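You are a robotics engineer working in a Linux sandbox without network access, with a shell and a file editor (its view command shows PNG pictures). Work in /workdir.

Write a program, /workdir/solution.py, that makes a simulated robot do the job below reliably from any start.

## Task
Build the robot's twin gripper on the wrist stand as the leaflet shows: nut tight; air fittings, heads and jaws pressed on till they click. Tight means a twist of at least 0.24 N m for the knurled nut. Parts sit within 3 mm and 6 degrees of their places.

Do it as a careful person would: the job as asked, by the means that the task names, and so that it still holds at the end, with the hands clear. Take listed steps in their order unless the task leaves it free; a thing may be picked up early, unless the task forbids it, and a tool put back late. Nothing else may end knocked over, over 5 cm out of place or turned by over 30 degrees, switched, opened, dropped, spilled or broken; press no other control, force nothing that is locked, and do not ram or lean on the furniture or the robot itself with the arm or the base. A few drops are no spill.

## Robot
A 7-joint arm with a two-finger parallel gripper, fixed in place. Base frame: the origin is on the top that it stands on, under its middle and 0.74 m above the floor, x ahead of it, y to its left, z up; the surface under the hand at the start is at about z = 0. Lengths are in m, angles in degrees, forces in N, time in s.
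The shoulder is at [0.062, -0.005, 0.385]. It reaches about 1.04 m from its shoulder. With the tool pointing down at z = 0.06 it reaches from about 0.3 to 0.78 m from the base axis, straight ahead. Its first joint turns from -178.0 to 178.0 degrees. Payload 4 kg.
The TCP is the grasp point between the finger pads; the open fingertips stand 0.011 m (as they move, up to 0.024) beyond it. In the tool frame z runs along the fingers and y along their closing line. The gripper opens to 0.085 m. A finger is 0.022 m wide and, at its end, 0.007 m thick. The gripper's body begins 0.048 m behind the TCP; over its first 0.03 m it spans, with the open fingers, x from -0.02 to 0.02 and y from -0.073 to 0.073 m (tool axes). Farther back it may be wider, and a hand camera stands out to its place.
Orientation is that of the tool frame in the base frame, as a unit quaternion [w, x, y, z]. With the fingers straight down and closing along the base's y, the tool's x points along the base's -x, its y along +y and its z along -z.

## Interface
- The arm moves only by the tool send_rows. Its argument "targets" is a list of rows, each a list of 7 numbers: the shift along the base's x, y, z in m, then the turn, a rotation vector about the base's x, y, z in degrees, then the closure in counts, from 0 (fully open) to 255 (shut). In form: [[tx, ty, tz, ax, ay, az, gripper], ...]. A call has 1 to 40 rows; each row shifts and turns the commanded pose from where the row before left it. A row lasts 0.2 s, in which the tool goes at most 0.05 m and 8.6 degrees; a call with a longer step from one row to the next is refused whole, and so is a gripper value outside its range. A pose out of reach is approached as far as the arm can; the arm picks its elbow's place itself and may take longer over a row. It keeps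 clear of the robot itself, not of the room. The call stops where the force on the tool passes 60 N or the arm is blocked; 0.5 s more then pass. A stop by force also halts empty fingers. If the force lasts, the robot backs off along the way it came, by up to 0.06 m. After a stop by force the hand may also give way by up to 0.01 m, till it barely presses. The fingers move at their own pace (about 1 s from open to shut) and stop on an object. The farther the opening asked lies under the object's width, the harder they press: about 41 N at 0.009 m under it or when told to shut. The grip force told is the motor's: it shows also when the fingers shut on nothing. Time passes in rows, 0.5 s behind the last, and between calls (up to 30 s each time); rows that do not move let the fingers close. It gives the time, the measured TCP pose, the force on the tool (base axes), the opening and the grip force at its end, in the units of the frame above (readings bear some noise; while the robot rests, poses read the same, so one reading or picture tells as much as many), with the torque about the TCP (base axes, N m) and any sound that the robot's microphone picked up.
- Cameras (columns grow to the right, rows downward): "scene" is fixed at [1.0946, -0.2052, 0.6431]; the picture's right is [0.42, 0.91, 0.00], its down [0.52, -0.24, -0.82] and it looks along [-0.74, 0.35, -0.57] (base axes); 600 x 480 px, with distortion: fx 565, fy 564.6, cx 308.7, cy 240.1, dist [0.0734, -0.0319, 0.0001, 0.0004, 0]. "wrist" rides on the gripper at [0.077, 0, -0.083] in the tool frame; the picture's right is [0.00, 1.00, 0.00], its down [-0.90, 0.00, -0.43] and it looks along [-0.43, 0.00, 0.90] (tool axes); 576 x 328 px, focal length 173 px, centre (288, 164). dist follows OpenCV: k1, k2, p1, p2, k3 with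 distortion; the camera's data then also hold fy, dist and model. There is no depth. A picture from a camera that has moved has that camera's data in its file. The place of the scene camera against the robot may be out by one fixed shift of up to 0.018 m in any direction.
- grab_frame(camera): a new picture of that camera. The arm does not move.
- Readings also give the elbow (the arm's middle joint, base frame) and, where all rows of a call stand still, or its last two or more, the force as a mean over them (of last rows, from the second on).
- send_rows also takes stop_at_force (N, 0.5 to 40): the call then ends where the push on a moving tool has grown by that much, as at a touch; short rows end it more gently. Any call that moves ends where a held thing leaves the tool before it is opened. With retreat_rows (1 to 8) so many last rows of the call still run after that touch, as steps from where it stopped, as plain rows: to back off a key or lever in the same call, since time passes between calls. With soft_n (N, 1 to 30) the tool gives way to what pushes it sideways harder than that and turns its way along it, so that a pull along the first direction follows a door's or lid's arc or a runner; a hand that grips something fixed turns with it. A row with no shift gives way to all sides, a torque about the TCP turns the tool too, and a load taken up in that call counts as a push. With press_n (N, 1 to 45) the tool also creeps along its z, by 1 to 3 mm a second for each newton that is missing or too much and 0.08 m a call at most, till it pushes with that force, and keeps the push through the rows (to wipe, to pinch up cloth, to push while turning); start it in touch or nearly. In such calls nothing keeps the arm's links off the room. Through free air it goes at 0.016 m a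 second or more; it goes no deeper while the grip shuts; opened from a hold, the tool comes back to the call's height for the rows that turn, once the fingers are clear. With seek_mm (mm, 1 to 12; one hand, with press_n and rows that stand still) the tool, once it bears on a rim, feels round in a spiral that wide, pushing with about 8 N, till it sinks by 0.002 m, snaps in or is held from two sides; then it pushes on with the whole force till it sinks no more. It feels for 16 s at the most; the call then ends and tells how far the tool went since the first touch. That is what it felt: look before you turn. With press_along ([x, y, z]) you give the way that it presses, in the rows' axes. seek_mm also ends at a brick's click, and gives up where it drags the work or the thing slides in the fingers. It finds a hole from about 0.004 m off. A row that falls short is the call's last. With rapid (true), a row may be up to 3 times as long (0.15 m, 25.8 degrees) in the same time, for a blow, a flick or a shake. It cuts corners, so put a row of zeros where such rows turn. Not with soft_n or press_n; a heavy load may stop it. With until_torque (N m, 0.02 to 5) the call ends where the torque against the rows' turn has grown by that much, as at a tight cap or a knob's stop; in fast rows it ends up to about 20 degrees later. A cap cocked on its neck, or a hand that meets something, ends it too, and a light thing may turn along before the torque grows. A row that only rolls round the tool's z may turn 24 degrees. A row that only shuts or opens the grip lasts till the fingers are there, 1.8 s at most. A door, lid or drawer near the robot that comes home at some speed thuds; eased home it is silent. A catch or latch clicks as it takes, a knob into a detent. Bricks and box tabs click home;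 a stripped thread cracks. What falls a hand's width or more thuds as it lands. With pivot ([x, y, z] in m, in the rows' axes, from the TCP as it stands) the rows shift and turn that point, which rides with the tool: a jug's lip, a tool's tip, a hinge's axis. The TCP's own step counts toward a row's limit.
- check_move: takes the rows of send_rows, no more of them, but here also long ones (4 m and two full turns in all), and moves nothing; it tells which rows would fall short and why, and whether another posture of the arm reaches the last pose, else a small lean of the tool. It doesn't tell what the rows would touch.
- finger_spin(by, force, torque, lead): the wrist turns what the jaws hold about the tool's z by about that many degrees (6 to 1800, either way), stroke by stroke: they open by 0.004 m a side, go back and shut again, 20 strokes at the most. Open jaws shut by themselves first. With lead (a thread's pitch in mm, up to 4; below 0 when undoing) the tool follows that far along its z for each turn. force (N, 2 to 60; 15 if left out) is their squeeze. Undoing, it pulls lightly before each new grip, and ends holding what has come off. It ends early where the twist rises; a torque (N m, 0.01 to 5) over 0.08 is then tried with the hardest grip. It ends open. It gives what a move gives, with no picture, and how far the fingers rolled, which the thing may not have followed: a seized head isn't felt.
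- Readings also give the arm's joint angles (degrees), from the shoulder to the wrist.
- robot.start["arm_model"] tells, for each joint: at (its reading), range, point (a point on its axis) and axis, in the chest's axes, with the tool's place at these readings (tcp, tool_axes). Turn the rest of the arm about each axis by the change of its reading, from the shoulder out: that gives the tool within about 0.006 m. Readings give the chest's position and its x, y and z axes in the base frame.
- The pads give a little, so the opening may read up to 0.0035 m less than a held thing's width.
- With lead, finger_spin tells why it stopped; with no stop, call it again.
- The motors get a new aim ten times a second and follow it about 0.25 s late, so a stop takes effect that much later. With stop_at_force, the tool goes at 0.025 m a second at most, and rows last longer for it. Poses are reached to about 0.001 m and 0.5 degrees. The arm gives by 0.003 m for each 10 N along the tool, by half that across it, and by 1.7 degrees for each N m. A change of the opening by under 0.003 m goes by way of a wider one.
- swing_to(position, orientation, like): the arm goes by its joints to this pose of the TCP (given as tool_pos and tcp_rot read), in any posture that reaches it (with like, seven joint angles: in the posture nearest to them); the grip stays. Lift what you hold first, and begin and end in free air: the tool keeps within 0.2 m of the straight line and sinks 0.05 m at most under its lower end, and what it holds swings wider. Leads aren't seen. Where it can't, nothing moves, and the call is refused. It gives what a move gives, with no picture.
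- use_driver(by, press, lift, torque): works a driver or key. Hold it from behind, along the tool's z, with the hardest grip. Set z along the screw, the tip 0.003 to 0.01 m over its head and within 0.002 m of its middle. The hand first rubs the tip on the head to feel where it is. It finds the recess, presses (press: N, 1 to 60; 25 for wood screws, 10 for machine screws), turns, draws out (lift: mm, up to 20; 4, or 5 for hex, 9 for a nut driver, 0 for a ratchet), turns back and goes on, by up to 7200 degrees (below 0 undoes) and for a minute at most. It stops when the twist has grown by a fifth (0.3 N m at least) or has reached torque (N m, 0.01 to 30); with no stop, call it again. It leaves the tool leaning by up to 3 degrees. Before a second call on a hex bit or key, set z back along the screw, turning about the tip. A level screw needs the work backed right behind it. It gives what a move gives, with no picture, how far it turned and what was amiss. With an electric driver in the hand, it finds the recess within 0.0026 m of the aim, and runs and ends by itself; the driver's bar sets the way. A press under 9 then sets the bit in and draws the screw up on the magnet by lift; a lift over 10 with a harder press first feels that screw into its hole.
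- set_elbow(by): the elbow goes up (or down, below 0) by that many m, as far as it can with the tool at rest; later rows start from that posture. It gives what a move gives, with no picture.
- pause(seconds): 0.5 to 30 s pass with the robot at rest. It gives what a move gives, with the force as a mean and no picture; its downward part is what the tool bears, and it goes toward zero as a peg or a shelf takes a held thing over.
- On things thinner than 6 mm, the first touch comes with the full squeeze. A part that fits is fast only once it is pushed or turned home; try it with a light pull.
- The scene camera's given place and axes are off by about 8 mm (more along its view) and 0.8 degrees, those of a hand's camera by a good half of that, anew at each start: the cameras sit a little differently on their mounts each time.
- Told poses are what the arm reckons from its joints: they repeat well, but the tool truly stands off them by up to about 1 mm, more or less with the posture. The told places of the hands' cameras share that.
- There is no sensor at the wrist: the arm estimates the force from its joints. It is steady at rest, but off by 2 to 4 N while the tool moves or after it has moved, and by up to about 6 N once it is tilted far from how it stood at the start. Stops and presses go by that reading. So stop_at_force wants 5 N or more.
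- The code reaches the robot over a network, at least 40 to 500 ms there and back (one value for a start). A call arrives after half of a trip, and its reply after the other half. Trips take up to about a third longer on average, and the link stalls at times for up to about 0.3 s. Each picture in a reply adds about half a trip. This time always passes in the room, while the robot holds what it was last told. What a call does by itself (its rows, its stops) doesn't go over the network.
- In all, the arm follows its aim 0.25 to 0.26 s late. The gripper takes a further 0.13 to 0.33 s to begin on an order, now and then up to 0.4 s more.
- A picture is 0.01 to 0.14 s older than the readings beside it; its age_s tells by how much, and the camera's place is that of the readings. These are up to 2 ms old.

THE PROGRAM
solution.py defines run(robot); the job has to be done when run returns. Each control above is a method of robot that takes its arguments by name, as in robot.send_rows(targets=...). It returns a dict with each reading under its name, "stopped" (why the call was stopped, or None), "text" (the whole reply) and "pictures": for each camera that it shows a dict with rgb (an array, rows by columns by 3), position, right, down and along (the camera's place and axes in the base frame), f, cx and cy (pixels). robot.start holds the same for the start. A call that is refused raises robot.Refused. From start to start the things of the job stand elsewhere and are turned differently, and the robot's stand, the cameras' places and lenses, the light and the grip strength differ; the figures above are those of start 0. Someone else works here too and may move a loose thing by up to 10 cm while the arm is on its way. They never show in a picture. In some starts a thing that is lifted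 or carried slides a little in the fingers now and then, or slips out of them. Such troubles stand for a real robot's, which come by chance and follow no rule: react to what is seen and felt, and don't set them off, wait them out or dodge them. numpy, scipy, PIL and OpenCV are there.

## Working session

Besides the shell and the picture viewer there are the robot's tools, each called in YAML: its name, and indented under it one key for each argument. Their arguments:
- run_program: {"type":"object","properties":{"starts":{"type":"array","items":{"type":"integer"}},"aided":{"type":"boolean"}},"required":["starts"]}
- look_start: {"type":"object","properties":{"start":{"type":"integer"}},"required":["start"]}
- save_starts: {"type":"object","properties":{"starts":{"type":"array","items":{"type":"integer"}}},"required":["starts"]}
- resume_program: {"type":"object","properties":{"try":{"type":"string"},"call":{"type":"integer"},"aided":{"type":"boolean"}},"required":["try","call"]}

Start 0 reads:
t: 0.0
tool_pos: [0.5395, -0.0636, 0.3246]
tcp_rot: [0.0, 0.0, 1.0, 0.0]
wrist_force: [0.0, 0.0, 0.0]
wrist_torque: [0.0, 0.0, 0.0]
width: 0.0851
finger_force: 0.1
joint angles: [23.5, 33.8, 51.5, 86.9, -27.2, 72.4, -148.5]
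elbow: [0.2822, 0.0878, 0.7319]
chest position: [-0.0, -0.0, 0.3848]
chest axes: [[1.0, -0.0002, 0.0], [0.0002, 1.0, 0.0], [0.0, 0.0, 1.0]]
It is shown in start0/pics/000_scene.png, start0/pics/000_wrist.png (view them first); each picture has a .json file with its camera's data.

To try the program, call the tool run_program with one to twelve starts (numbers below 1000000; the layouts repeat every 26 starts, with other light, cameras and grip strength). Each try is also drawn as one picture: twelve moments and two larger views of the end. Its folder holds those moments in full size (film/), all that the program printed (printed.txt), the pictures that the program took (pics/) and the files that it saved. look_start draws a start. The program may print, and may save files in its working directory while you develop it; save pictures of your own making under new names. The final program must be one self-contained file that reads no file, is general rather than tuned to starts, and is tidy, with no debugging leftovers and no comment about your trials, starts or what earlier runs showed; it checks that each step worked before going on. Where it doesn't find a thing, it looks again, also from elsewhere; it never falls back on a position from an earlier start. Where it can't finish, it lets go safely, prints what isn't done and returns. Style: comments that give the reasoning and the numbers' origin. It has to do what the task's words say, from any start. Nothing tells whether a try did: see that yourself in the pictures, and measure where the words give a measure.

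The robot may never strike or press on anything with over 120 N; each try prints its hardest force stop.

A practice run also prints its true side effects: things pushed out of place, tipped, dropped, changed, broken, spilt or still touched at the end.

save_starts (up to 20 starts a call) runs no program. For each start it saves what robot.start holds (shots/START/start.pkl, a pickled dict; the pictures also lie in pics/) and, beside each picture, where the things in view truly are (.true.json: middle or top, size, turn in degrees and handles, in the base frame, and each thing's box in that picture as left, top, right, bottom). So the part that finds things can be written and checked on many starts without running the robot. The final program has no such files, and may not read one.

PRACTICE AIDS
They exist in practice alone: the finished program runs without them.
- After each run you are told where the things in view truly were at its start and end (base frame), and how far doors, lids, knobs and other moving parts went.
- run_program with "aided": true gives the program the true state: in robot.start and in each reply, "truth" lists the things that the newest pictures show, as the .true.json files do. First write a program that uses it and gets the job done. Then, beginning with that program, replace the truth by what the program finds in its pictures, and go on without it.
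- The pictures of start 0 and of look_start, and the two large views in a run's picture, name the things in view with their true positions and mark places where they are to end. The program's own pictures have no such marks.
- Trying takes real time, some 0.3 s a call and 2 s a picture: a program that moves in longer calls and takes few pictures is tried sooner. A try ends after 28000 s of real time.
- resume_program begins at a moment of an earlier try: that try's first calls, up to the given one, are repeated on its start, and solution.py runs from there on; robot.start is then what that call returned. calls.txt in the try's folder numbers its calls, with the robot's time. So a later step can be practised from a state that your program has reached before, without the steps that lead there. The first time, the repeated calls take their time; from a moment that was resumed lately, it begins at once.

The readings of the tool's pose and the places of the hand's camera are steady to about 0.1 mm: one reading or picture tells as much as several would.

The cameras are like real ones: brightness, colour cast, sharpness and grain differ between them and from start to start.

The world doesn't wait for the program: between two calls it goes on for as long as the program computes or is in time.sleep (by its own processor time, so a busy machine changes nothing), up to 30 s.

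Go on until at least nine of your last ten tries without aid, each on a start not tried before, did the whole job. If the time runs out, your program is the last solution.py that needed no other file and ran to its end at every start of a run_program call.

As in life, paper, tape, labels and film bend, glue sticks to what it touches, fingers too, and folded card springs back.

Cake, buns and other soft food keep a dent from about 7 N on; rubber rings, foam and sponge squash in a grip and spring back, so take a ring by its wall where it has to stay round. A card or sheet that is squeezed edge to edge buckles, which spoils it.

```bash
cd /workdir; ls -laR . | head -50; cat start0/pics/*.json; nproc; free -g; python3 -V
```

```text
.:
total 16
drwxr-xr-x  4 agent agent 4096 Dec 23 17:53 .
drwxr-xr-x 22 root  root  4096 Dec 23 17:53 ..
drwxr-xr-x  2 agent agent 4096 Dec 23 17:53 pics
drwxr-xr-x  3 agent agent 4096 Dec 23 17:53 start0

./pics:
total 8
drwxr-xr-x 2 agent agent 4096 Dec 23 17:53 .
drwxr-xr-x 4 agent agent 4096 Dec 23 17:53 ..

./start0:
total 12
drwxr-xr-x 3 agent agent 4096 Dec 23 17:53 .
drwxr-xr-x 4 agent agent 4096 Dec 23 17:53 ..
drwxr-xr-x 2 agent agent 4096 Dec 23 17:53 pics

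./start0/pics:
total 660
drwxr-xr-x 2 agent agent   4096 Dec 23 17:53 .
drwxr-xr-x 3 agent agent   4096 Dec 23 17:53 ..
-rw-r--r-- 1 agent agent    274 Jan  1  1970 000_scene.json
-rw-r--r-- 1 agent agent 404135 Jan  1  1970 000_scene.png
-rw-r--r-- 1 agent agent    193 Jan  1  1970 000_wrist.json
-rw-r--r-- 1 agent agent 251080 Jan  1  1970 000_wrist.png
{"position": [1.0946, -0.2052, 0.6431], "right": [0.4209, 0.9071, 0.0], "down": [0.5189, -0.2408, -0.8203], "along": [-0.744, 0.3453, -0.572], "f": 565.0, "cx": 308.7, "cy": 240.1, "fy": 564.6, "dist": [0.0734, -0.0319, 0.0001, 0.0004, 0], "model": "radial", "age_s": 0.093}{"position": [0.4616, -0.0633, 0.409], "right": [0.0007, 1.0, -0.0006], "down": [0.9029, -0.0003, 0.43], "along": [0.43, -0.0009, -0.9029], "f": 172.9, "cx": 288.0, "cy": 164.0, "age_s": 0.016}2
               total        used        free      shared  buff/cache   available
Mem:               3           0           3           0           0           3
Swap:              0           0           0
Python 3.13.15
```

View /workdir/start0/pics/000_scene.png

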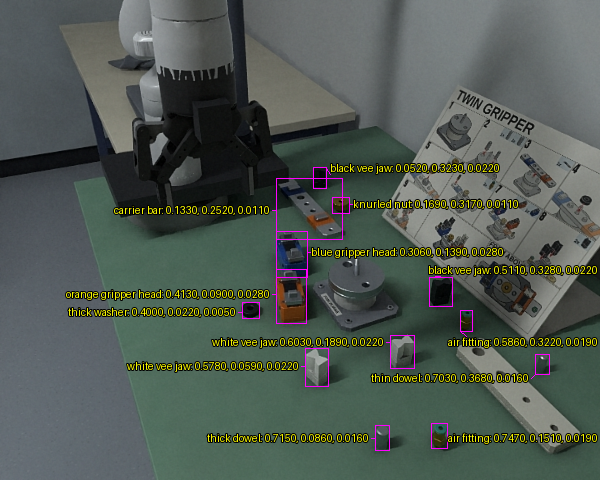

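View /workdir/start0/pics/000_wrist.png

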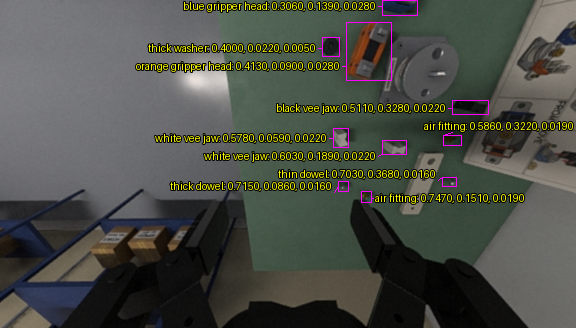

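save_starts:
  starts: [0,1,2,3,4,5,6,7,8,9,10,11,12,13,14,15,16,17,18,19]

```text
shots/0: start.pkl, pics/000_scene.true.json, pics/000_wrist.true.json
shots/1: start.pkl, pics/000_scene.true.json, pics/000_wrist.true.json
shots/2: start.pkl, pics/000_scene.true.json, pics/000_wrist.true.json
shots/3: start.pkl, pics/000_scene.true.json, pics/000_wrist.true.json
shots/4: start.pkl, pics/000_scene.true.json, pics/000_wrist.true.json
shots/5: start.pkl, pics/000_scene.true.json, pics/000_wrist.true.json
shots/6: start.pkl, pics/000_scene.true.json, pics/000_wrist.true.json
shots/7: start.pkl, pics/000_scene.true.json, pics/000_wrist.true.json
shots/8: start.pkl, pics/000_scene.true.json, pics/000_wrist.true.json
shots/9: start.pkl, pics/000_scene.true.json, pics/000_wrist.true.json
shots/10: start.pkl, pics/000_scene.true.json, pics/000_wrist.true.json
shots/11: start.pkl, pics/000_scene.true.json, pics/000_wrist.true.json
shots/12: start.pkl, pics/000_scene.true.json, pics/000_wrist.true.json
shots/13: start.pkl, pics/000_scene.true.json, pics/000_wrist.true.json
shots/14: start.pkl, pics/000_scene.true.json, pics/000_wrist.true.json
shots/15: start.pkl, pics/000_scene.true.json, pics/000_wrist.true.json
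shots/16: start.pkl, pics/000_scene.true.json, pics/000_wrist.true.json
shots/17: start.pkl, pics/000_scene.true.json, pics/000_wrist.true.json
shots/18: start.pkl, pics/000_scene.true.json, pics/000_wrist.true.json
shots/19: start.pkl, pics/000_scene.true.json, pics/000_wrist.true.json
```

look_start:
  start: 1

```text
t: 0.0
tool_pos: [0.4171, 0.1632, 0.3092]
tcp_rot: [-0.001, 0.0, 1.0, -0.001]
wrist_force: [0.0, 0.0, 0.0]
wrist_torque: [0.0, 0.0, 0.0]
width: 0.0851
finger_force: 0.0
joint angles: [-8.9, 24.2, -46.0, 103.4, 19.8, 60.9, 135.6]
elbow: [0.2252, -0.033, 0.7701]
chest position: [0.0001, 0.0, 0.3848]
chest axes: [[1.0, 0.0, 0.0], [0.0, 1.0, 0.0], [0.0, 0.0, 1.0]]
pictures: runs/002_start1/pics/000_scene.png, runs/002_start1/pics/000_wrist.png
```

```bash
cd /workdir; cat shots/0/pics/000_scene.true.json; echo; python3 -c "
import pickle
d=pickle.load(open('shots/0/start.pkl','rb'))
for k,v in d.items():
    if k=='pictures':
        for c,p in v.items(): print(c,{a:(b.shape if hasattr(b,'shape') and a=='rgb' else b) for a,b in p.items()})
    else: print(k,v)
"; ls shots/0/pics; pip list 2>/dev/null
```

```text
{"time_s": 0.0, "things": [{"name": "thick dowel", "centre": [0.715, 0.086, 0.016], "size": [0.016, 0.016, 0.032], "yaw": 179.0, "tilt": 0, "foot_top_z": [0.0, 0.032], "box": [375, 425, 389, 450]}, {"name": "thin dowel", "centre": [0.703, 0.368, 0.016], "size": [0.012, 0.012, 0.032], "yaw": -119.0, "tilt": 0, "foot_top_z": [0.0, 0.032], "box": [535, 354, 549, 374]}, {"name": "carrier bar", "centre": [0.133, 0.252, 0.011], "size": [0.254, 0.044, 0.021], "yaw": 1.0, "tilt": 0, "foot_top_z": [0.0, 0.021], "box": [276, 178, 342, 239]}, {"name": "thick washer", "centre": [0.4, 0.022, 0.005], "size": [0.03, 0.03, 0.01], "yaw": -21.0, "tilt": 0, "foot_top_z":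 [0.0, 0.01], "box": [242, 302, 259, 318]}, {"name": "knurled nut", "centre": [0.169, 0.317, 0.011], "size": [0.036, 0.035, 0.022], "yaw": -33.0, "tilt": 0, "foot_top_z": [0.0, 0.022], "box": [332, 197, 349, 213]}, {"name": "air fitting", "centre": [0.586, 0.322, 0.019], "size": [0.018, 0.015, 0.037], "yaw": 140.0, "tilt": 0, "foot_top_z": [0.0, 0.037], "box": [460, 310, 472, 331]}, {"name": "air fitting", "centre": [0.747, 0.151, 0.019], "size": [0.018, 0.015, 0.037], "yaw": -22.0, "tilt": 0, "foot_top_z": [0.0, 0.037], "box": [431, 423, 447, 448]}, {"name": "blue gripper head", "centre": [0.306, 0.139, 0.028], "size": [0.042, 0.084, 0.055], "yaw": -101.0, "tilt": 0, "foot_top_z": [0.0, 0.055], "box": [276, 231, 307, 277]}, {"name": "black vee jaw", "centre": [0.511, 0.328, 0.022], "size": [0.028, 0.018, 0.044], "yaw": -102.0, "tilt": 0, "foot_top_z": [0.0, 0.044], "box": [429, 277, 452, 306]}, {"name": "black vee jaw", "centre": [0.052, 0.323, 0.022], "size": [0.028, 0.018, 0.044], "yaw": -125.0, "tilt": 0, "foot_top_z": [0.0, 0.044], "box": [313, 167, 326, 188]}, {"name": "orange gripper head", "centre": [0.413, 0.09, 0.028], "size": [0.042, 0.084, 0.055], "yaw": 74.0, "tilt": 0, "foot_top_z": [0.0, 0.055], "box": [276, 269, 306, 323]}, {"name": "white vee jaw", "centre": [0.578, 0.059, 0.022], "size": [0.028, 0.018, 0.044], "yaw": 15.0, "tilt": 0, "foot_top_z": [0.0, 0.044], "box": [305, 348, 328, 386]}, {"name": "white vee jaw", "centre": [0.603, 0.189, 0.022], "size": [0.028, 0.018, 0.044], "yaw": 89.0, "tilt": 0, "foot_top_z": [0.0, 0.044], "box": [390, 335, 414, 368]}]}
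stopped None
text t: 0.0
tool_pos: [0.5395, -0.0636, 0.3246]
tcp_rot: [0.0, 0.0, 1.0, 0.0]
wrist_force: [0.0, 0.0, 0.0]
wrist_torque: [0.0, 0.0, 0.0]
width: 0.0851
finger_force: 0.1
joint angles: [23.5, 33.8, 51.5, 86.9, -27.2, 72.4, -148.5]
elbow: [0.2822, 0.0878, 0.7319]
chest position: [-0.0, -0.0, 0.3848]
chest axes: [[1.0, -0.0002, 0.0], [0.0002, 1.0, 0.0], [0.0, 0.0, 1.0]]
t 0.0
tool_pos [0.5395, -0.0636, 0.3246]
tcp_rot [0.0, 0.0, 1.0, 0.0]
wrist_force [0.0, 0.0, 0.0]
wrist_torque [0.0, 0.0, 0.0]
width 0.0851
finger_force 0.1
joint angles [23.5, 33.8, 51.5, 86.9, -27.2, 72.4, -148.5]
elbow [0.2822, 0.0878, 0.7319]
chest position [-0.0, -0.0, 0.3848]
chest axes [[1.0, -0.0002, 0.0], [0.0002, 1.0, 0.0], [0.0, 0.0, 1.0]]
scene {'position': array([ 1.0946, -0.2052,  0.6431]), 'right': array([0.4209, 0.9071, 0.    ]), 'down': array([ 0.5189, -0.2408, -0.8203]), 'along': array([-0.744 ,  0.3453, -0.572 ]), 'f': 565.0, 'cx': 308.7, 'cy': 240.1, 'fy': 564.6, 'dist': array([ 0.0734, -0.0319,  0.0001,  0.0004,  0.    ]), 'model': 'radial', 'age_s': 0.093, 'rgb': (480, 600, 3)}
wrist {'position': array([ 0.4616, -0.0633,  0.409 ]), 'right': array([ 7.e-04,  1.e+00, -6.e-04]), 'down': array([ 9.029e-01, -3.000e-04,  4.300e-01]), 'along': array([ 4.300e-01, -9.000e-04, -9.029e-01]), 'f': 172.9, 'cx': 288.0, 'cy': 164.0, 'age_s': 0.016, 'rgb': (328, 576, 3)}
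arm_model {'at': [23.5, 33.81, 51.51, 86.93, -27.16, 72.42, -148.47], 'range': [[-175.0, 175.0], [-126.0, 126.0], [-175.0, 175.0], [2.0, 145.0], [-175.0, 175.0], [-117.0, 117.0], [-175.0, 175.0]], 'point': [[0.06, 0.0, -0.1283], [0.0621, -0.0049, 0.0], [0.172, 0.0359, 0.1748], [0.2816, 0.0879, 0.3469], [0.4532, -0.0109, 0.2813], [0.5394, -0.0636, 0.2493], [0.5395, -0.0635, 0.0819]], 'axis': [[0.0, 0.0, 1.0], [-0.3987, 0.9171, 0.0], [-0.5103, -0.2219, -0.8309], [0.3483, 0.8301, -0.4356], [-0.8125, 0.499, 0.3014], [0.5233, 0.8522, -0.0002], [-0.0005, 0.0006, 1.0]], 'slides': [False, False, False, False, False, False, False], 'tcp': [0.5396, -0.0636, -0.0602], 'tool_axes': [[-1.0, 0.0004, -0.0005], [0.0004, 1.0, -0.0006], [0.0005, -0.0006, -1.0]]}
000_scene.json
000_scene.png
000_scene.true.json
000_wrist.json
000_wrist.png
000_wrist.true.json
```

View /workdir/runs/002_start1/pics/000_scene.png

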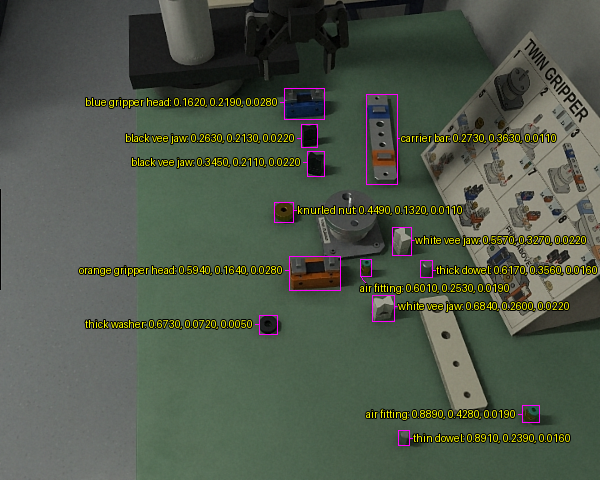

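View /workdir/runs/002_start1/pics/000_wrist.png

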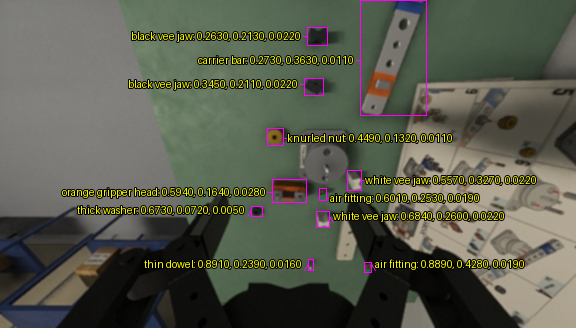

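```bash
cd /workdir; mkdir -p v; python3 -c "
from PIL import Image
ims=[Image.open(f'shots/{i}/pics/000_scene.png') for i in range(20)]
for k in range(2):
    W=Image.new('RGB',(1800,1440))
    for j in range(9):
        W.paste(ims[k*9+j],(j%3*600,j//3*480))
    W.save(f'v/sheet{k}.png')
im=ims[0].crop((370,70,600,350)).resize((920,1120),Image.LANCZOS); im.save('v/leaf0.png')
"; python3 -c "import numpy,scipy,cv2,PIL;print(numpy.__version__,scipy.__version__,cv2.__version__,PIL.__version__)"; python3 -c "import torch" ; python3 -c "import sklearn"; python3 -c "import matplotlib"; which gcc g++ cc
```

```text
2.3.5 1.16.1 4.12.0 12.3.0Traceback (most recent call last):
  File "<string>", line 1, in <module>
    import torch
ModuleNotFoundError: No module named 'torch'
Traceback (most recent call last):
  File "<string>", line 1, in <module>
    import sklearn
ModuleNotFoundError: No module named 'sklearn'
Traceback (most recent call last):
  File "<string>", line 1, in <module>
    import matplotlib
ModuleNotFoundError: No module named 'matplotlib'
which: no gcc in (/usr/local/sbin:/usr/local/bin:/usr/sbin:/usr/bin:/sbin:/bin)
which: no g++ in (/usr/local/sbin:/usr/local/bin:/usr/sbin:/usr/bin:/sbin:/bin)
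which: no cc in (/usr/local/sbin:/usr/local/bin:/usr/sbin:/usr/bin:/sbin:/bin)
```

View /workdir/v/sheet0.png

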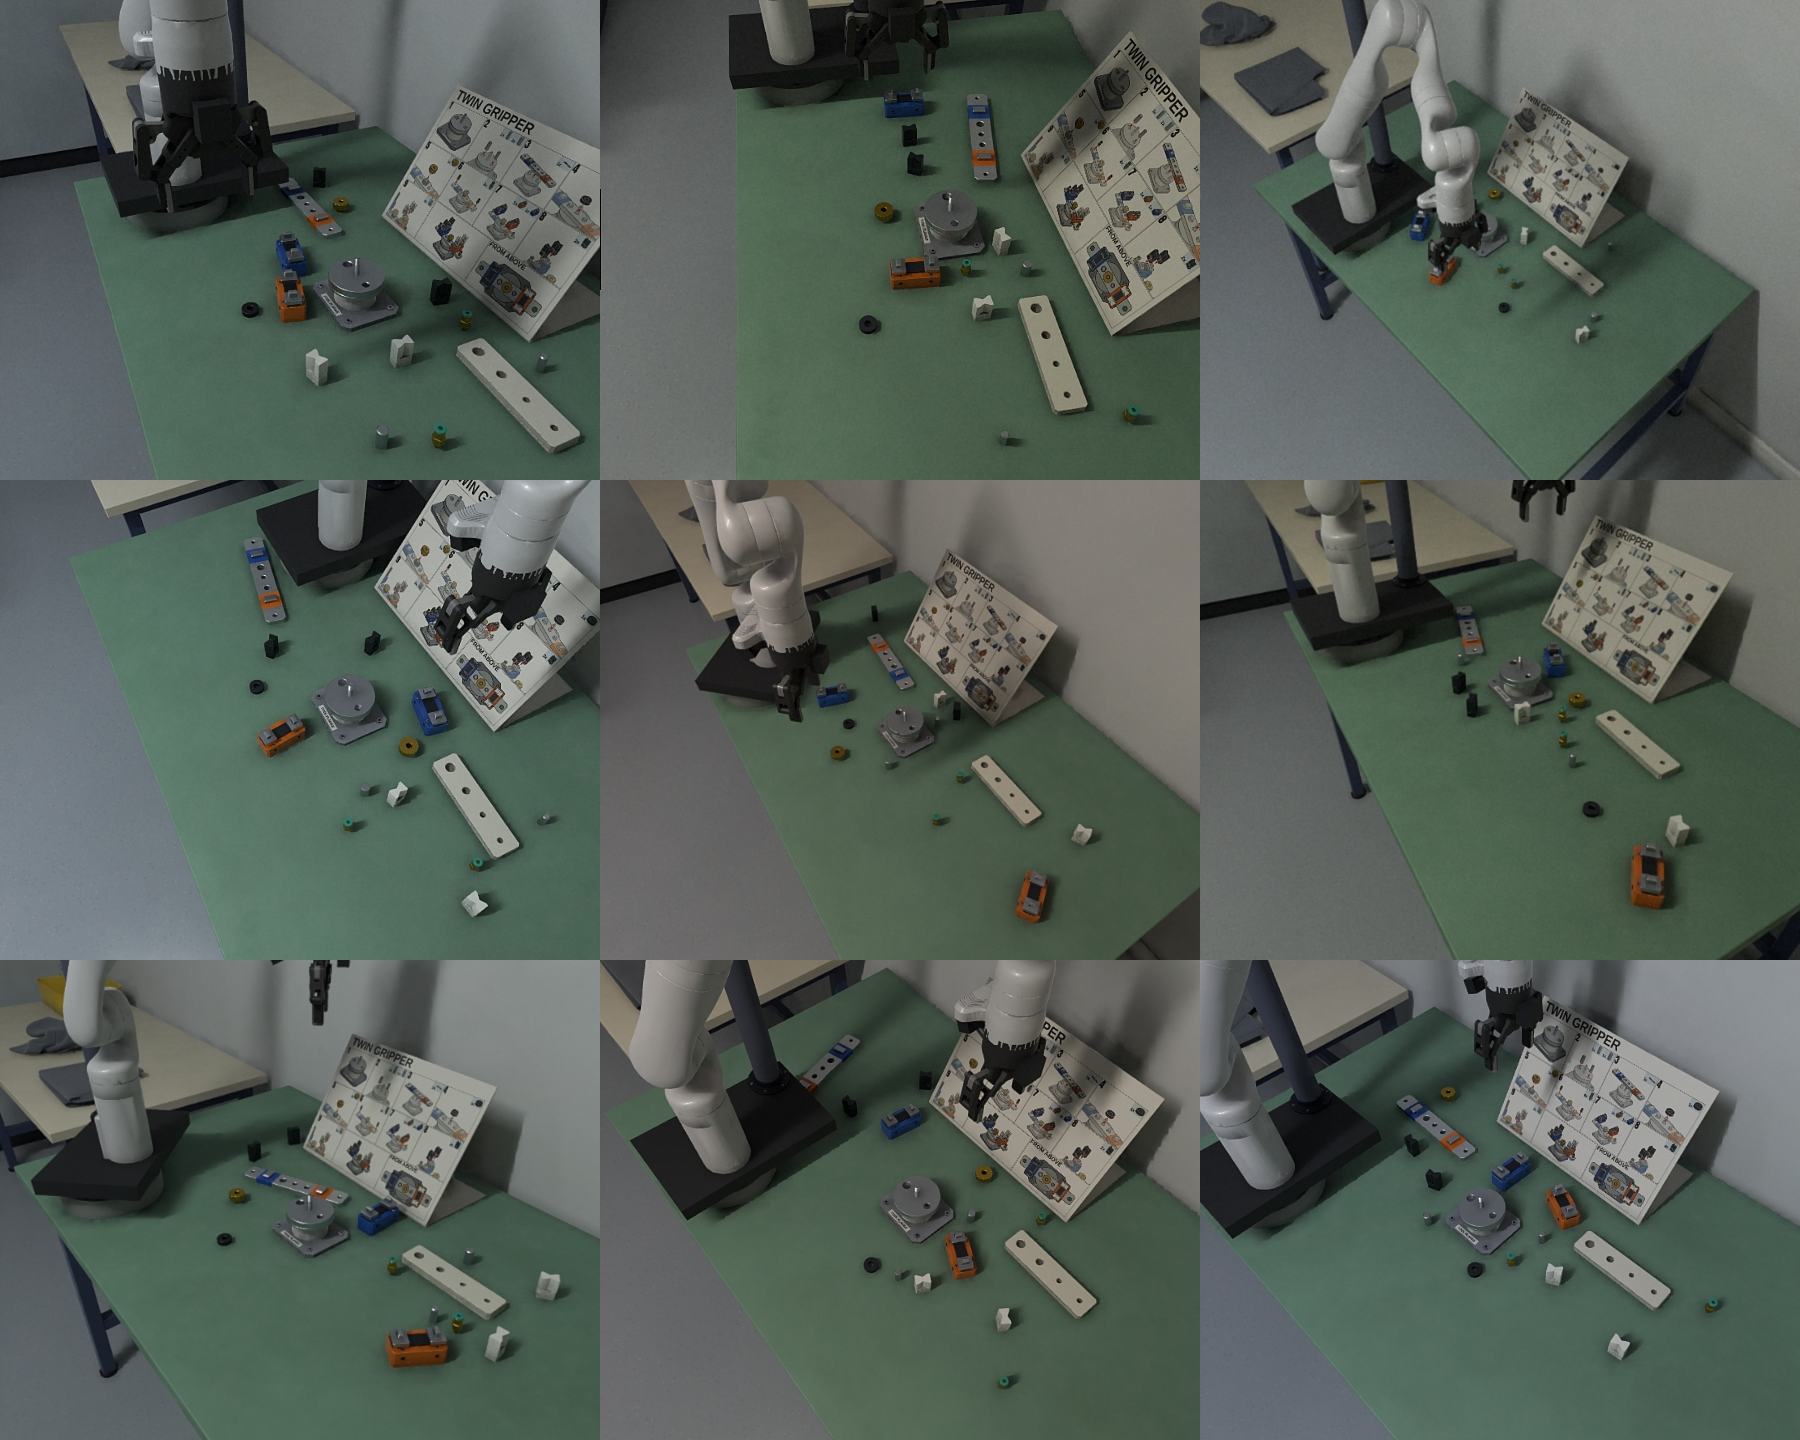

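View /workdir/v/leaf0.png

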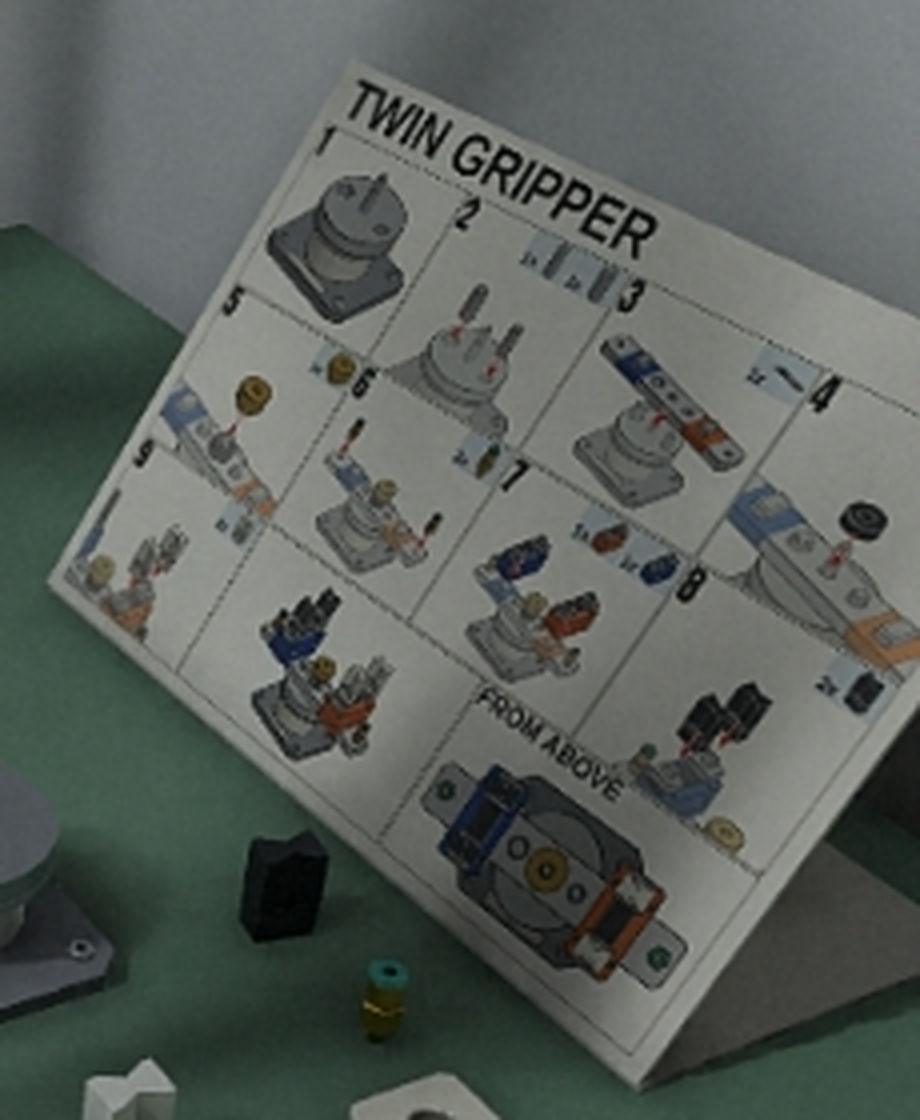

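```bash
cd /workdir; python3 -c "
import json,pickle,numpy as np
for i in range(20):
    d=pickle.load(open(f'shots/{i}/start.pkl','rb'))
    T={}
    for c in ('scene','wrist'):
        for t in json.load(open(f'shots/{i}/pics/000_{c}.true.json'))['things']:
            T[(t['name'],tuple(t['centre']))]=t
    print('start',i,len(T),d['tool_pos'],d['tcp_rot'],d['joint angles'],d['chest position'],d['chest axes'][0], np.round(d['pictures']['scene']['position'],2), d['pictures']['scene']['f'],d['pictures']['wrist']['f'],d['pictures']['scene']['rgb'].shape)
    print('   ',' | '.join(f\"{t['name'][:9]} {t['centre'][0]:.2f},{t['centre'][1]:.2f} y{t['yaw']:.0f}\"+(f\" T{t['tilt']}\" if t['tilt'] else '') for t in T.values()))
"
```

```text
start 0 13 [0.5395, -0.0636, 0.3246] [0.0, 0.0, 1.0, 0.0] [23.5, 33.8, 51.5, 86.9, -27.2, 72.4, -148.5] [-0.0, -0.0, 0.3848] [1.0, -0.0002, 0.0] [ 1.09 -0.21  0.64] 565.0 172.9 (480, 600, 3)
    thick dow 0.71,0.09 y179 | thin dowe 0.70,0.37 y-119 | carrier b 0.13,0.25 y1 | thick was 0.40,0.02 y-21 | knurled n 0.17,0.32 y-33 | air fitti 0.59,0.32 y140 | air fitti 0.75,0.15 y-22 | blue grip 0.31,0.14 y-101 | black vee 0.51,0.33 y-102 | black vee 0.05,0.32 y-125 | orange gr 0.41,0.09 y74 | white vee 0.58,0.06 y15 | white vee 0.60,0.19 y89
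start 1 13 [0.4171, 0.1632, 0.3092] [-0.001, 0.0, 1.0, -0.001] [-8.9, 24.2, -46.0, 103.4, 19.8, 60.9, 135.6] [0.0001, 0.0, 0.3848] [1.0, 0.0, 0.0] [1.15 0.04 0.87] 583.5 172.9 (480, 600, 3)
    thick dow 0.62,0.36 y-133 | thin dowe 0.89,0.24 y101 | carrier b 0.27,0.36 y-10 | thick was 0.67,0.07 y-19 | knurled n 0.45,0.13 y137 | air fitti 0.89,0.43 y38 | air fitti 0.60,0.25 y-167 | blue grip 0.16,0.22 y-4 | black vee 0.26,0.21 y-88 | black vee 0.34,0.21 y62 | orange gr 0.59,0.16 y-5 | white vee 0.56,0.33 y-168 | white vee 0.68,0.26 y93
start 2 11 [0.543, -0.0189, 0.3583] [0.0, 0.0, 1.0, 0.0] [27.4, 31.0, 49.0, 83.0, -23.5, 76.7, -157.0] [0.0001, 0.0001, 0.3849] [1.0, -0.0002, 0.0] [ 1.25 -0.55  1.47] 646.0 172.9 (480, 600, 3)
    thick dow 0.72,0.27 y-117 | thin dowe 0.59,0.49 y24 | thick was 0.53,0.12 y126 | knurled n 0.20,0.38 y-45 | air fitti 0.50,0.19 y176 | air fitti 0.43,0.20 y-63 | blue grip 0.15,0.13 y39 | black vee 0.20,0.29 y-64 | orange gr 0.33,0.08 y19 | white vee 0.39,0.33 y129 | white vee 0.74,0.21 y-108
start 3 15 [0.5413, -0.0494, 0.3446] [0.0, 0.0, 1.0, 0.0] [24.5, 32.2, 50.5, 84.7, -25.2, 75.0, -151.8] [0.0001, 0.0001, 0.3848] [1.0, -0.0002, 0.0] [ 0.87 -0.45  0.96] 561.5 172.9 (480, 600, 3)
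    thick dow 0.56,-0.21 y135 | thin dowe 0.75,0.04 y121 | carrier b 0.01,-0.17 y-11 | thick was 0.27,-0.29 y-34 | knurled n 0.53,-0.10 y-82 | air fitti 0.76,-0.11 y-131 | air fitti 0.61,-0.27 y175 | blue grip 0.48,-0.02 y-102 | black vee 0.29,-0.04 y112 | black vee 0.20,-0.23 y131 | orange gr 0.40,-0.30 y-174 | white vee 0.60,-0.17 y-75 | white vee 0.81,-0.15 y8 | dowel hol 0.67,-0.05 y0 | leaflet 0.35,0.15 y3
start 4 13 [0.3202, -0.3196, 0.3301] [0.0, -0.001, 1.0, 0.0] [-48.3, 18.3, 3.7, 99.1, -1.3, 62.6, -127.6] [0.0, -0.0, 0.3849] [1.0, 0.0002, 0.0] [ 0.62 -0.84  0.95] 454.1 172.9 (480, 600, 3)
    thick dow 0.44,-0.22 y-32 | thin dowe 0.53,-0.06 y-174 | carrier b 0.35,0.15 y128 | thick was 0.30,-0.11 y-11 | knurled n 0.31,-0.21 y-171 | air fitti 0.61,-0.23 y53 | air fitti 0.58,-0.35 y-6 | blue grip 0.23,-0.03 y-63 | black vee 0.58,-0.02 y-80 | black vee 0.25,0.35 y112 | orange gr 0.79,-0.47 y-12 | white vee 0.53,0.01 y43 | white vee 0.89,-0.31 y164
start 5 14 [0.2319, 0.3971, 0.322] [0.0, 0.0, 1.0, 0.0] [61.0, 21.8, -7.5, 95.8, 3.2, 62.6, 110.6] [-0.0002, -0.0002, 0.3849] [1.0, -0.0002, 0.0] [ 1.19 -0.24  0.7 ] 504.1 172.9 (480, 600, 3)
    thick dow 0.24,0.18 y-80 | thin dowe 0.66,0.21 y-85 | carrier b 0.10,0.26 y-19 | thick was 0.76,0.17 y-72 | knurled n 0.51,0.33 y-71 | air fitti 0.60,0.22 y138 | air fitti 0.54,0.27 y91 | blue grip 0.36,0.36 y-115 | black vee 0.42,0.12 y140 | black vee 0.33,0.13 y114 | orange gr 0.92,0.16 y-132 | white vee 0.50,0.19 y-97 | white vee 0.88,0.25 y-15 | leaflet 0.37,0.56 y2
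start 6 14 [0.4546, 0.0967, 0.3803] [0.002, -0.004, 1.0, -0.001] [-25.3, 23.8, -56.0, 92.7, 20.6, 74.3, 146.4] [0.0001, 0.0, 0.3848] [1.0, 0.0002, 0.0] [ 0.55 -1.    0.68] 551.1 172.9 (480, 600, 3)
    thick dow 0.76,-0.17 y-172 | thin dowe 0.68,-0.32 y-46 | carrier b 0.40,0.06 y-23 | thick was 0.29,-0.15 y-63 | knurled n 0.28,-0.01 y41 | air fitti 0.72,-0.34 y33 | air fitti 0.62,-0.21 y173 | blue grip 0.59,-0.06 y-42 | black vee 0.37,0.27 y-152 | black vee 0.29,0.18 y-122 | orange gr 0.65,-0.40 y102 | white vee 0.88,-0.24 y-11 | white vee 0.77,-0.38 y53 | leaflet 0.61,0.15 y-47
start 7 15 [0.4196, 0.3451, 0.3308] [0.0, 0.0, 1.0, 0.0] [37.5, 29.7, -9.9, 81.5, 5.3, 69.3, 131.9] [-0.0001, -0.0, 0.3849] [1.0, -0.0002, 0.0] [ 0.76 -0.13  0.99] 544.8 172.9 (480, 600, 3)
    thick dow 0.44,0.32 y-134 | thin dowe 0.45,0.12 y103 | carrier b -0.09,0.32 y-74 | thick was 0.39,0.10 y-72 | knurled n 0.38,0.41 y-120 | air fitti 0.71,0.14 y30 | air fitti 0.53,0.42 y157 | blue grip 0.16,0.36 y172 | black vee 0.10,0.48 y-135 | black vee 0.05,0.29 y8 | orange gr 0.49,0.24 y62 | white vee 0.63,0.21 y144 | white vee 0.49,0.14 y-120 | leaflet 0.35,0.55 y1 | dowel hol 0.62,0.35 y0
start 8 14 [0.3256, 0.4069, 0.2983] [0.0, 0.001, 1.0, -0.001] [51.0, 29.9, -8.9, 87.5, 5.0, 63.1, 118.9] [-0.0001, -0.0, 0.3848] [1.0, -0.0002, 0.0] [ 0.89 -0.14  0.93] 532.7 172.9 (480, 600, 3)
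    thick dow 0.32,0.17 y159 | thin dowe 0.52,0.29 y3 | carrier b 0.12,0.36 y-3 | thick was 0.47,0.16 y-127 | knurled n 0.07,0.45 y61 | air fitti 0.51,0.21 y44 | air fitti 0.83,0.39 y-48 | blue grip 0.36,0.38 y176 | black vee 0.25,0.24 y-160 | black vee 0.14,0.27 y-6 | orange gr 0.50,0.38 y64 | white vee 0.59,0.25 y27 | white vee 0.76,0.22 y6 | leaflet 0.43,0.56 y-2
start 9 13 [0.0457, 0.4576, 0.3768] [0.0, 0.0, 1.0, 0.0] [88.4, 22.0, -4.7, 84.5, 1.9, 73.6, 86.7] [0.0001, -0.0001, 0.3847] [1.0, 0.0, 0.0] [0.41 1.43 0.68] 569.9 172.9 (480, 600, 3)
    thick dow 0.36,0.30 y-45 | thin dowe 0.20,0.34 y22 | carrier b 0.72,0.70 y39 | thick was 0.32,0.60 y-71 | knurled n 0.24,0.62 y-92 | air fitti 0.21,0.57 y64 | air fitti 0.32,0.24 y127 | blue grip 0.43,0.55 y59 | black vee 0.45,0.43 y155 | black vee 0.46,0.72 y12 | orange gr 0.11,0.56 y139 | white vee 0.22,0.08 y63 | white vee 0.03,0.27 y-8
start 10 13 [0.2152, 0.4044, 0.3818] [0.0, 0.0, 1.0, 0.0] [66.7, 18.5, -2.9, 88.7, 1.0, 72.9, 110.2] [-0.0001, -0.0001, 0.3848] [1.0, 0.0, 0.0] [1.32 0.79 1.13] 646.0 172.9 (480, 600, 3)
    thick dow 0.69,0.17 y-107 | thin dowe 0.53,0.12 y61 | carrier b 0.86,0.09 y-180 | thick was 0.31,0.31 y170 | knurled n 0.64,0.39 y-147 | air fitti 0.22,0.04 y38 | air fitti 0.40,0.32 y83 | blue grip 0.44,0.09 y-155 | black vee 0.78,0.27 y147 | black vee 0.68,0.24 y41 | orange gr 0.65,0.09 y-155 | white vee 0.12,0.37 y-24 | white vee 0.42,0.26 y-72
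start 11 14 [0.3182, 0.3859, 0.3631] [0.0, 0.0, 1.0, 0.0] [52.1, 23.5, -5.9, 84.9, 2.5, 71.7, 121.8] [-0.0001, 0.0001, 0.3847] [1.0, 0.0, 0.0] [ 1.15 -0.06  0.69] 570.4 172.9 (480, 600, 3)
    thick dow 0.74,0.24 y25 | thin dowe 0.46,0.30 y90 | carrier b 0.23,0.32 y-167 | thick was 0.68,0.14 y133 | knurled n 0.15,0.16 y95 | air fitti 0.42,0.33 y156 | air fitti 0.61,0.07 y-82 | blue grip 0.52,0.14 y-80 | black vee 0.21,0.11 y119 | black vee 0.01,0.35 y104 | orange gr 0.33,0.07 y8 | white vee 0.76,0.35 y162 | white vee 0.46,0.25 y-30 | leaflet 0.45,0.49 y-1
start 12 15 [0.5366, 0.0917, 0.3074] [0.001, 0.0, 1.0, 0.0] [-20.2, 39.5, -54.3, 85.9, 33.0, 71.5, 141.6] [-0.0, 0.0, 0.3847] [1.0, -0.0002, 0.0] [-0.21 -0.48  0.72] 646.0 172.9 (480, 600, 3)
    thick dow 0.46,0.16 y-99 | thin dowe 0.56,0.13 y11 | carrier b 0.24,0.19 y-178 | thick was 0.55,-0.19 y-65 | knurled n 0.54,0.19 y101 | air fitti 0.96,0.07 y-73 | air fitti 0.85,0.05 y105 | blue grip 0.47,-0.10 y-161 | black vee 0.31,-0.00 y116 | black vee 0.35,0.03 y49 | orange gr 0.93,-0.14 y89 | white vee 0.62,0.10 y179 | white vee 0.61,0.05 y65 | leaflet 0.48,0.33 y0 | dowel hol 0.77,0.15 y0
start 13 15 [0.5194, 0.1777, 0.295] [0.0, 0.0, 1.0, 0.0] [-2.6, 36.3, -39.6, 85.7, 24.3, 66.7, 138.8] [0.0002, -0.0003, 0.385] [1.0, 0.0, 0.0] [ 1.05 -0.02  0.85] 537.6 172.9 (480, 600, 3)
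    thick dow 0.76,0.42 y141 | thin dowe 0.48,0.28 y13 | carrier b 0.04,0.38 y-77 | thick was 0.47,0.13 y-7 | knurled n 0.30,0.35 y165 | air fitti 0.60,0.21 y-56 | air fitti 0.65,0.44 y-3 | blue grip 0.37,0.07 y-179 | black vee 0.13,0.19 y31 | black vee 0.17,0.39 y140 | orange gr 0.46,0.37 y82 | white vee 0.75,0.14 y-136 | white vee 0.53,0.03 y-49 | dowel hol 0.62,0.35 y0 | leaflet 0.36,0.54 y2
start 14 15 [0.3509, 0.2312, 0.2797] [0.0, 0.0, 1.0, 0.0] [27.3, 18.3, -14.0, 110.9, 5.6, 51.4, 135.9] [-0.0001, -0.0001, 0.3849] [1.0, 0.0, 0.0] [0.57 1.28 1.18] 646.0 172.9 (480, 600, 3)
    thick dow 0.45,0.40 y-167 | thin dowe 0.16,0.24 y93 | carrier b 0.66,0.45 y-133 | thick was 0.40,0.13 y76 | knurled n 0.25,0.24 y-56 | air fitti 0.26,0.31 y144 | air fitti 0.12,0.44 y143 | blue grip 0.47,0.22 y-143 | black vee 0.53,0.49 y-98 | black vee 0.66,0.53 y-78 | orange gr 0.16,0.12 y57 | white vee 0.23,0.45 y-88 | white vee 0.31,-0.09 y-166 | dowel hol 0.27,0.06 y-135 | leaflet 0.65,0.16 y-134
start 15 13 [0.5352, -0.0944, 0.2963] [0.0, 0.0, 1.0, -0.002] [19.5, 35.7, 50.6, 89.7, -28.9, 68.5, -143.3] [-0.0001, -0.0001, 0.3846] [1.0, -0.0002, 0.0] [ 1.32 -0.34  1.18] 646.0 172.9 (480, 600, 3)
    thick dow 0.53,0.19 y44 | thin dowe 0.60,0.18 y100 | carrier b 0.03,0.46 y78 | thick was 0.53,0.04 y-10 | knurled n 0.35,0.12 y152 | air fitti 0.47,0.24 y-19 | air fitti 0.54,0.42 y86 | blue grip 0.43,0.36 y126 | black vee 0.27,0.24 y-143 | black vee 0.04,0.30 y16 | orange gr 0.87,0.18 y-19 | white vee 0.57,0.28 y119 | white vee 0.66,0.43 y61
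start 16 13 [0.1935, 0.4167, 0.3662] [0.0, 0.0, 1.0, -0.001] [68.4, 19.9, -5.1, 89.7, 1.8, 70.5, 106.2] [0.0, -0.0, 0.3848] [1.0, 0.0, 0.0] [0.55 1.07 0.8 ] 584.2 172.9 (480, 600, 3)
    thick dow 0.50,0.34 y-23 | thin dowe 0.34,-0.14 y-132 | carrier b 0.76,0.50 y-111 | thick was 0.55,0.07 y-168 | knurled n 0.64,0.35 y-97 | air fitti 0.43,-0.07 y-128 | air fitti 0.36,0.12 y40 | blue grip 0.60,0.40 y129 | black vee 0.57,0.32 y-26 | black vee 0.57,0.51 y66 | orange gr 0.38,0.29 y70 | white vee 0.37,0.19 y145 | white vee 0.53,-0.03 y36
start 17 14 [0.2192, -0.404, 0.385] [0.0, 0.001, 1.0, 0.0] [-66.3, 18.4, 3.2, 88.2, -1.0, 73.5, -110.4] [0.0001, -0.0002, 0.3848] [1.0, -0.0004, 0.0] [-0.3  -1.11  0.67] 586.7 172.9 (480, 600, 3)
    thick dow 0.20,-0.49 y76 | thin dowe 0.07,-0.67 y119 | carrier b 0.23,-0.15 y-89 | thick was 0.02,-0.45 y16 | knurled n 0.28,-0.38 y63 | air fitti 0.13,-0.65 y98 | air fitti 0.04,-0.52 y76 | blue grip 0.27,-0.48 y105 | black vee -0.03,-0.40 y-137 | black vee 0.01,-0.27 y58 | orange gr 0.16,-0.78 y34 | white vee 0.09,-0.51 y-13 | white vee 0.17,-0.57 y-120 | leaflet 0.45,-0.38 y-93
start 18 14 [0.1987, -0.4149, 0.3836] [0.0, 0.001, 1.0, 0.0] [-69.1, 18.8, 3.6, 87.8, -1.2, 73.4, -107.2] [0.0001, -0.0001, 0.3848] [1.0, -0.0004, 0.0] [-0.45 -0.87  1.06] 646.0 172.9 (480, 600, 3)
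    thick dow 0.51,-0.47 y6 | thin dowe 0.36,-0.25 y107 | carrier b 0.37,0.13 y12 | thick was 0.21,-0.49 y100 | knurled n 0.27,-0.41 y-83 | air fitti 0.21,-0.44 y54 | air fitti 0.18,-0.55 y173 | blue grip 0.27,-0.05 y35 | black vee 0.42,-0.12 y171 | black vee 0.23,0.21 y169 | orange gr 0.10,-0.17 y83 | white vee 0.41,-0.30 y160 | white vee 0.29,-0.63 y3 | dowel hol 0.35,-0.47 y-90
start 19 14 [0.228, 0.3996, 0.3471] [0.0, 0.001, 1.0, 0.001] [62.3, 20.3, -6.6, 92.9, 2.5, 66.8, 110.5] [-0.0001, 0.0001, 0.3848] [1.0, -0.0002, 0.0] [ 1.23 -0.15  0.8 ] 489.3 172.9 (480, 600, 3)
    thick dow 0.70,0.01 y139 | thin dowe 0.58,0.06 y148 | carrier b 0.14,0.31 y-1 | thick was 0.33,0.18 y-17 | knurled n 0.34,0.32 y159 | air fitti 0.82,0.14 y38 | air fitti 0.60,0.14 y-25 | blue grip 0.49,0.01 y164 | black vee 0.44,0.33 y-11 | black vee 0.19,0.22 y80 | orange gr 0.92,0.18 y-26 | white vee 0.64,0.22 y79 | white vee 0.74,0.14 y61 | leaflet 0.52,0.48 y-2
```

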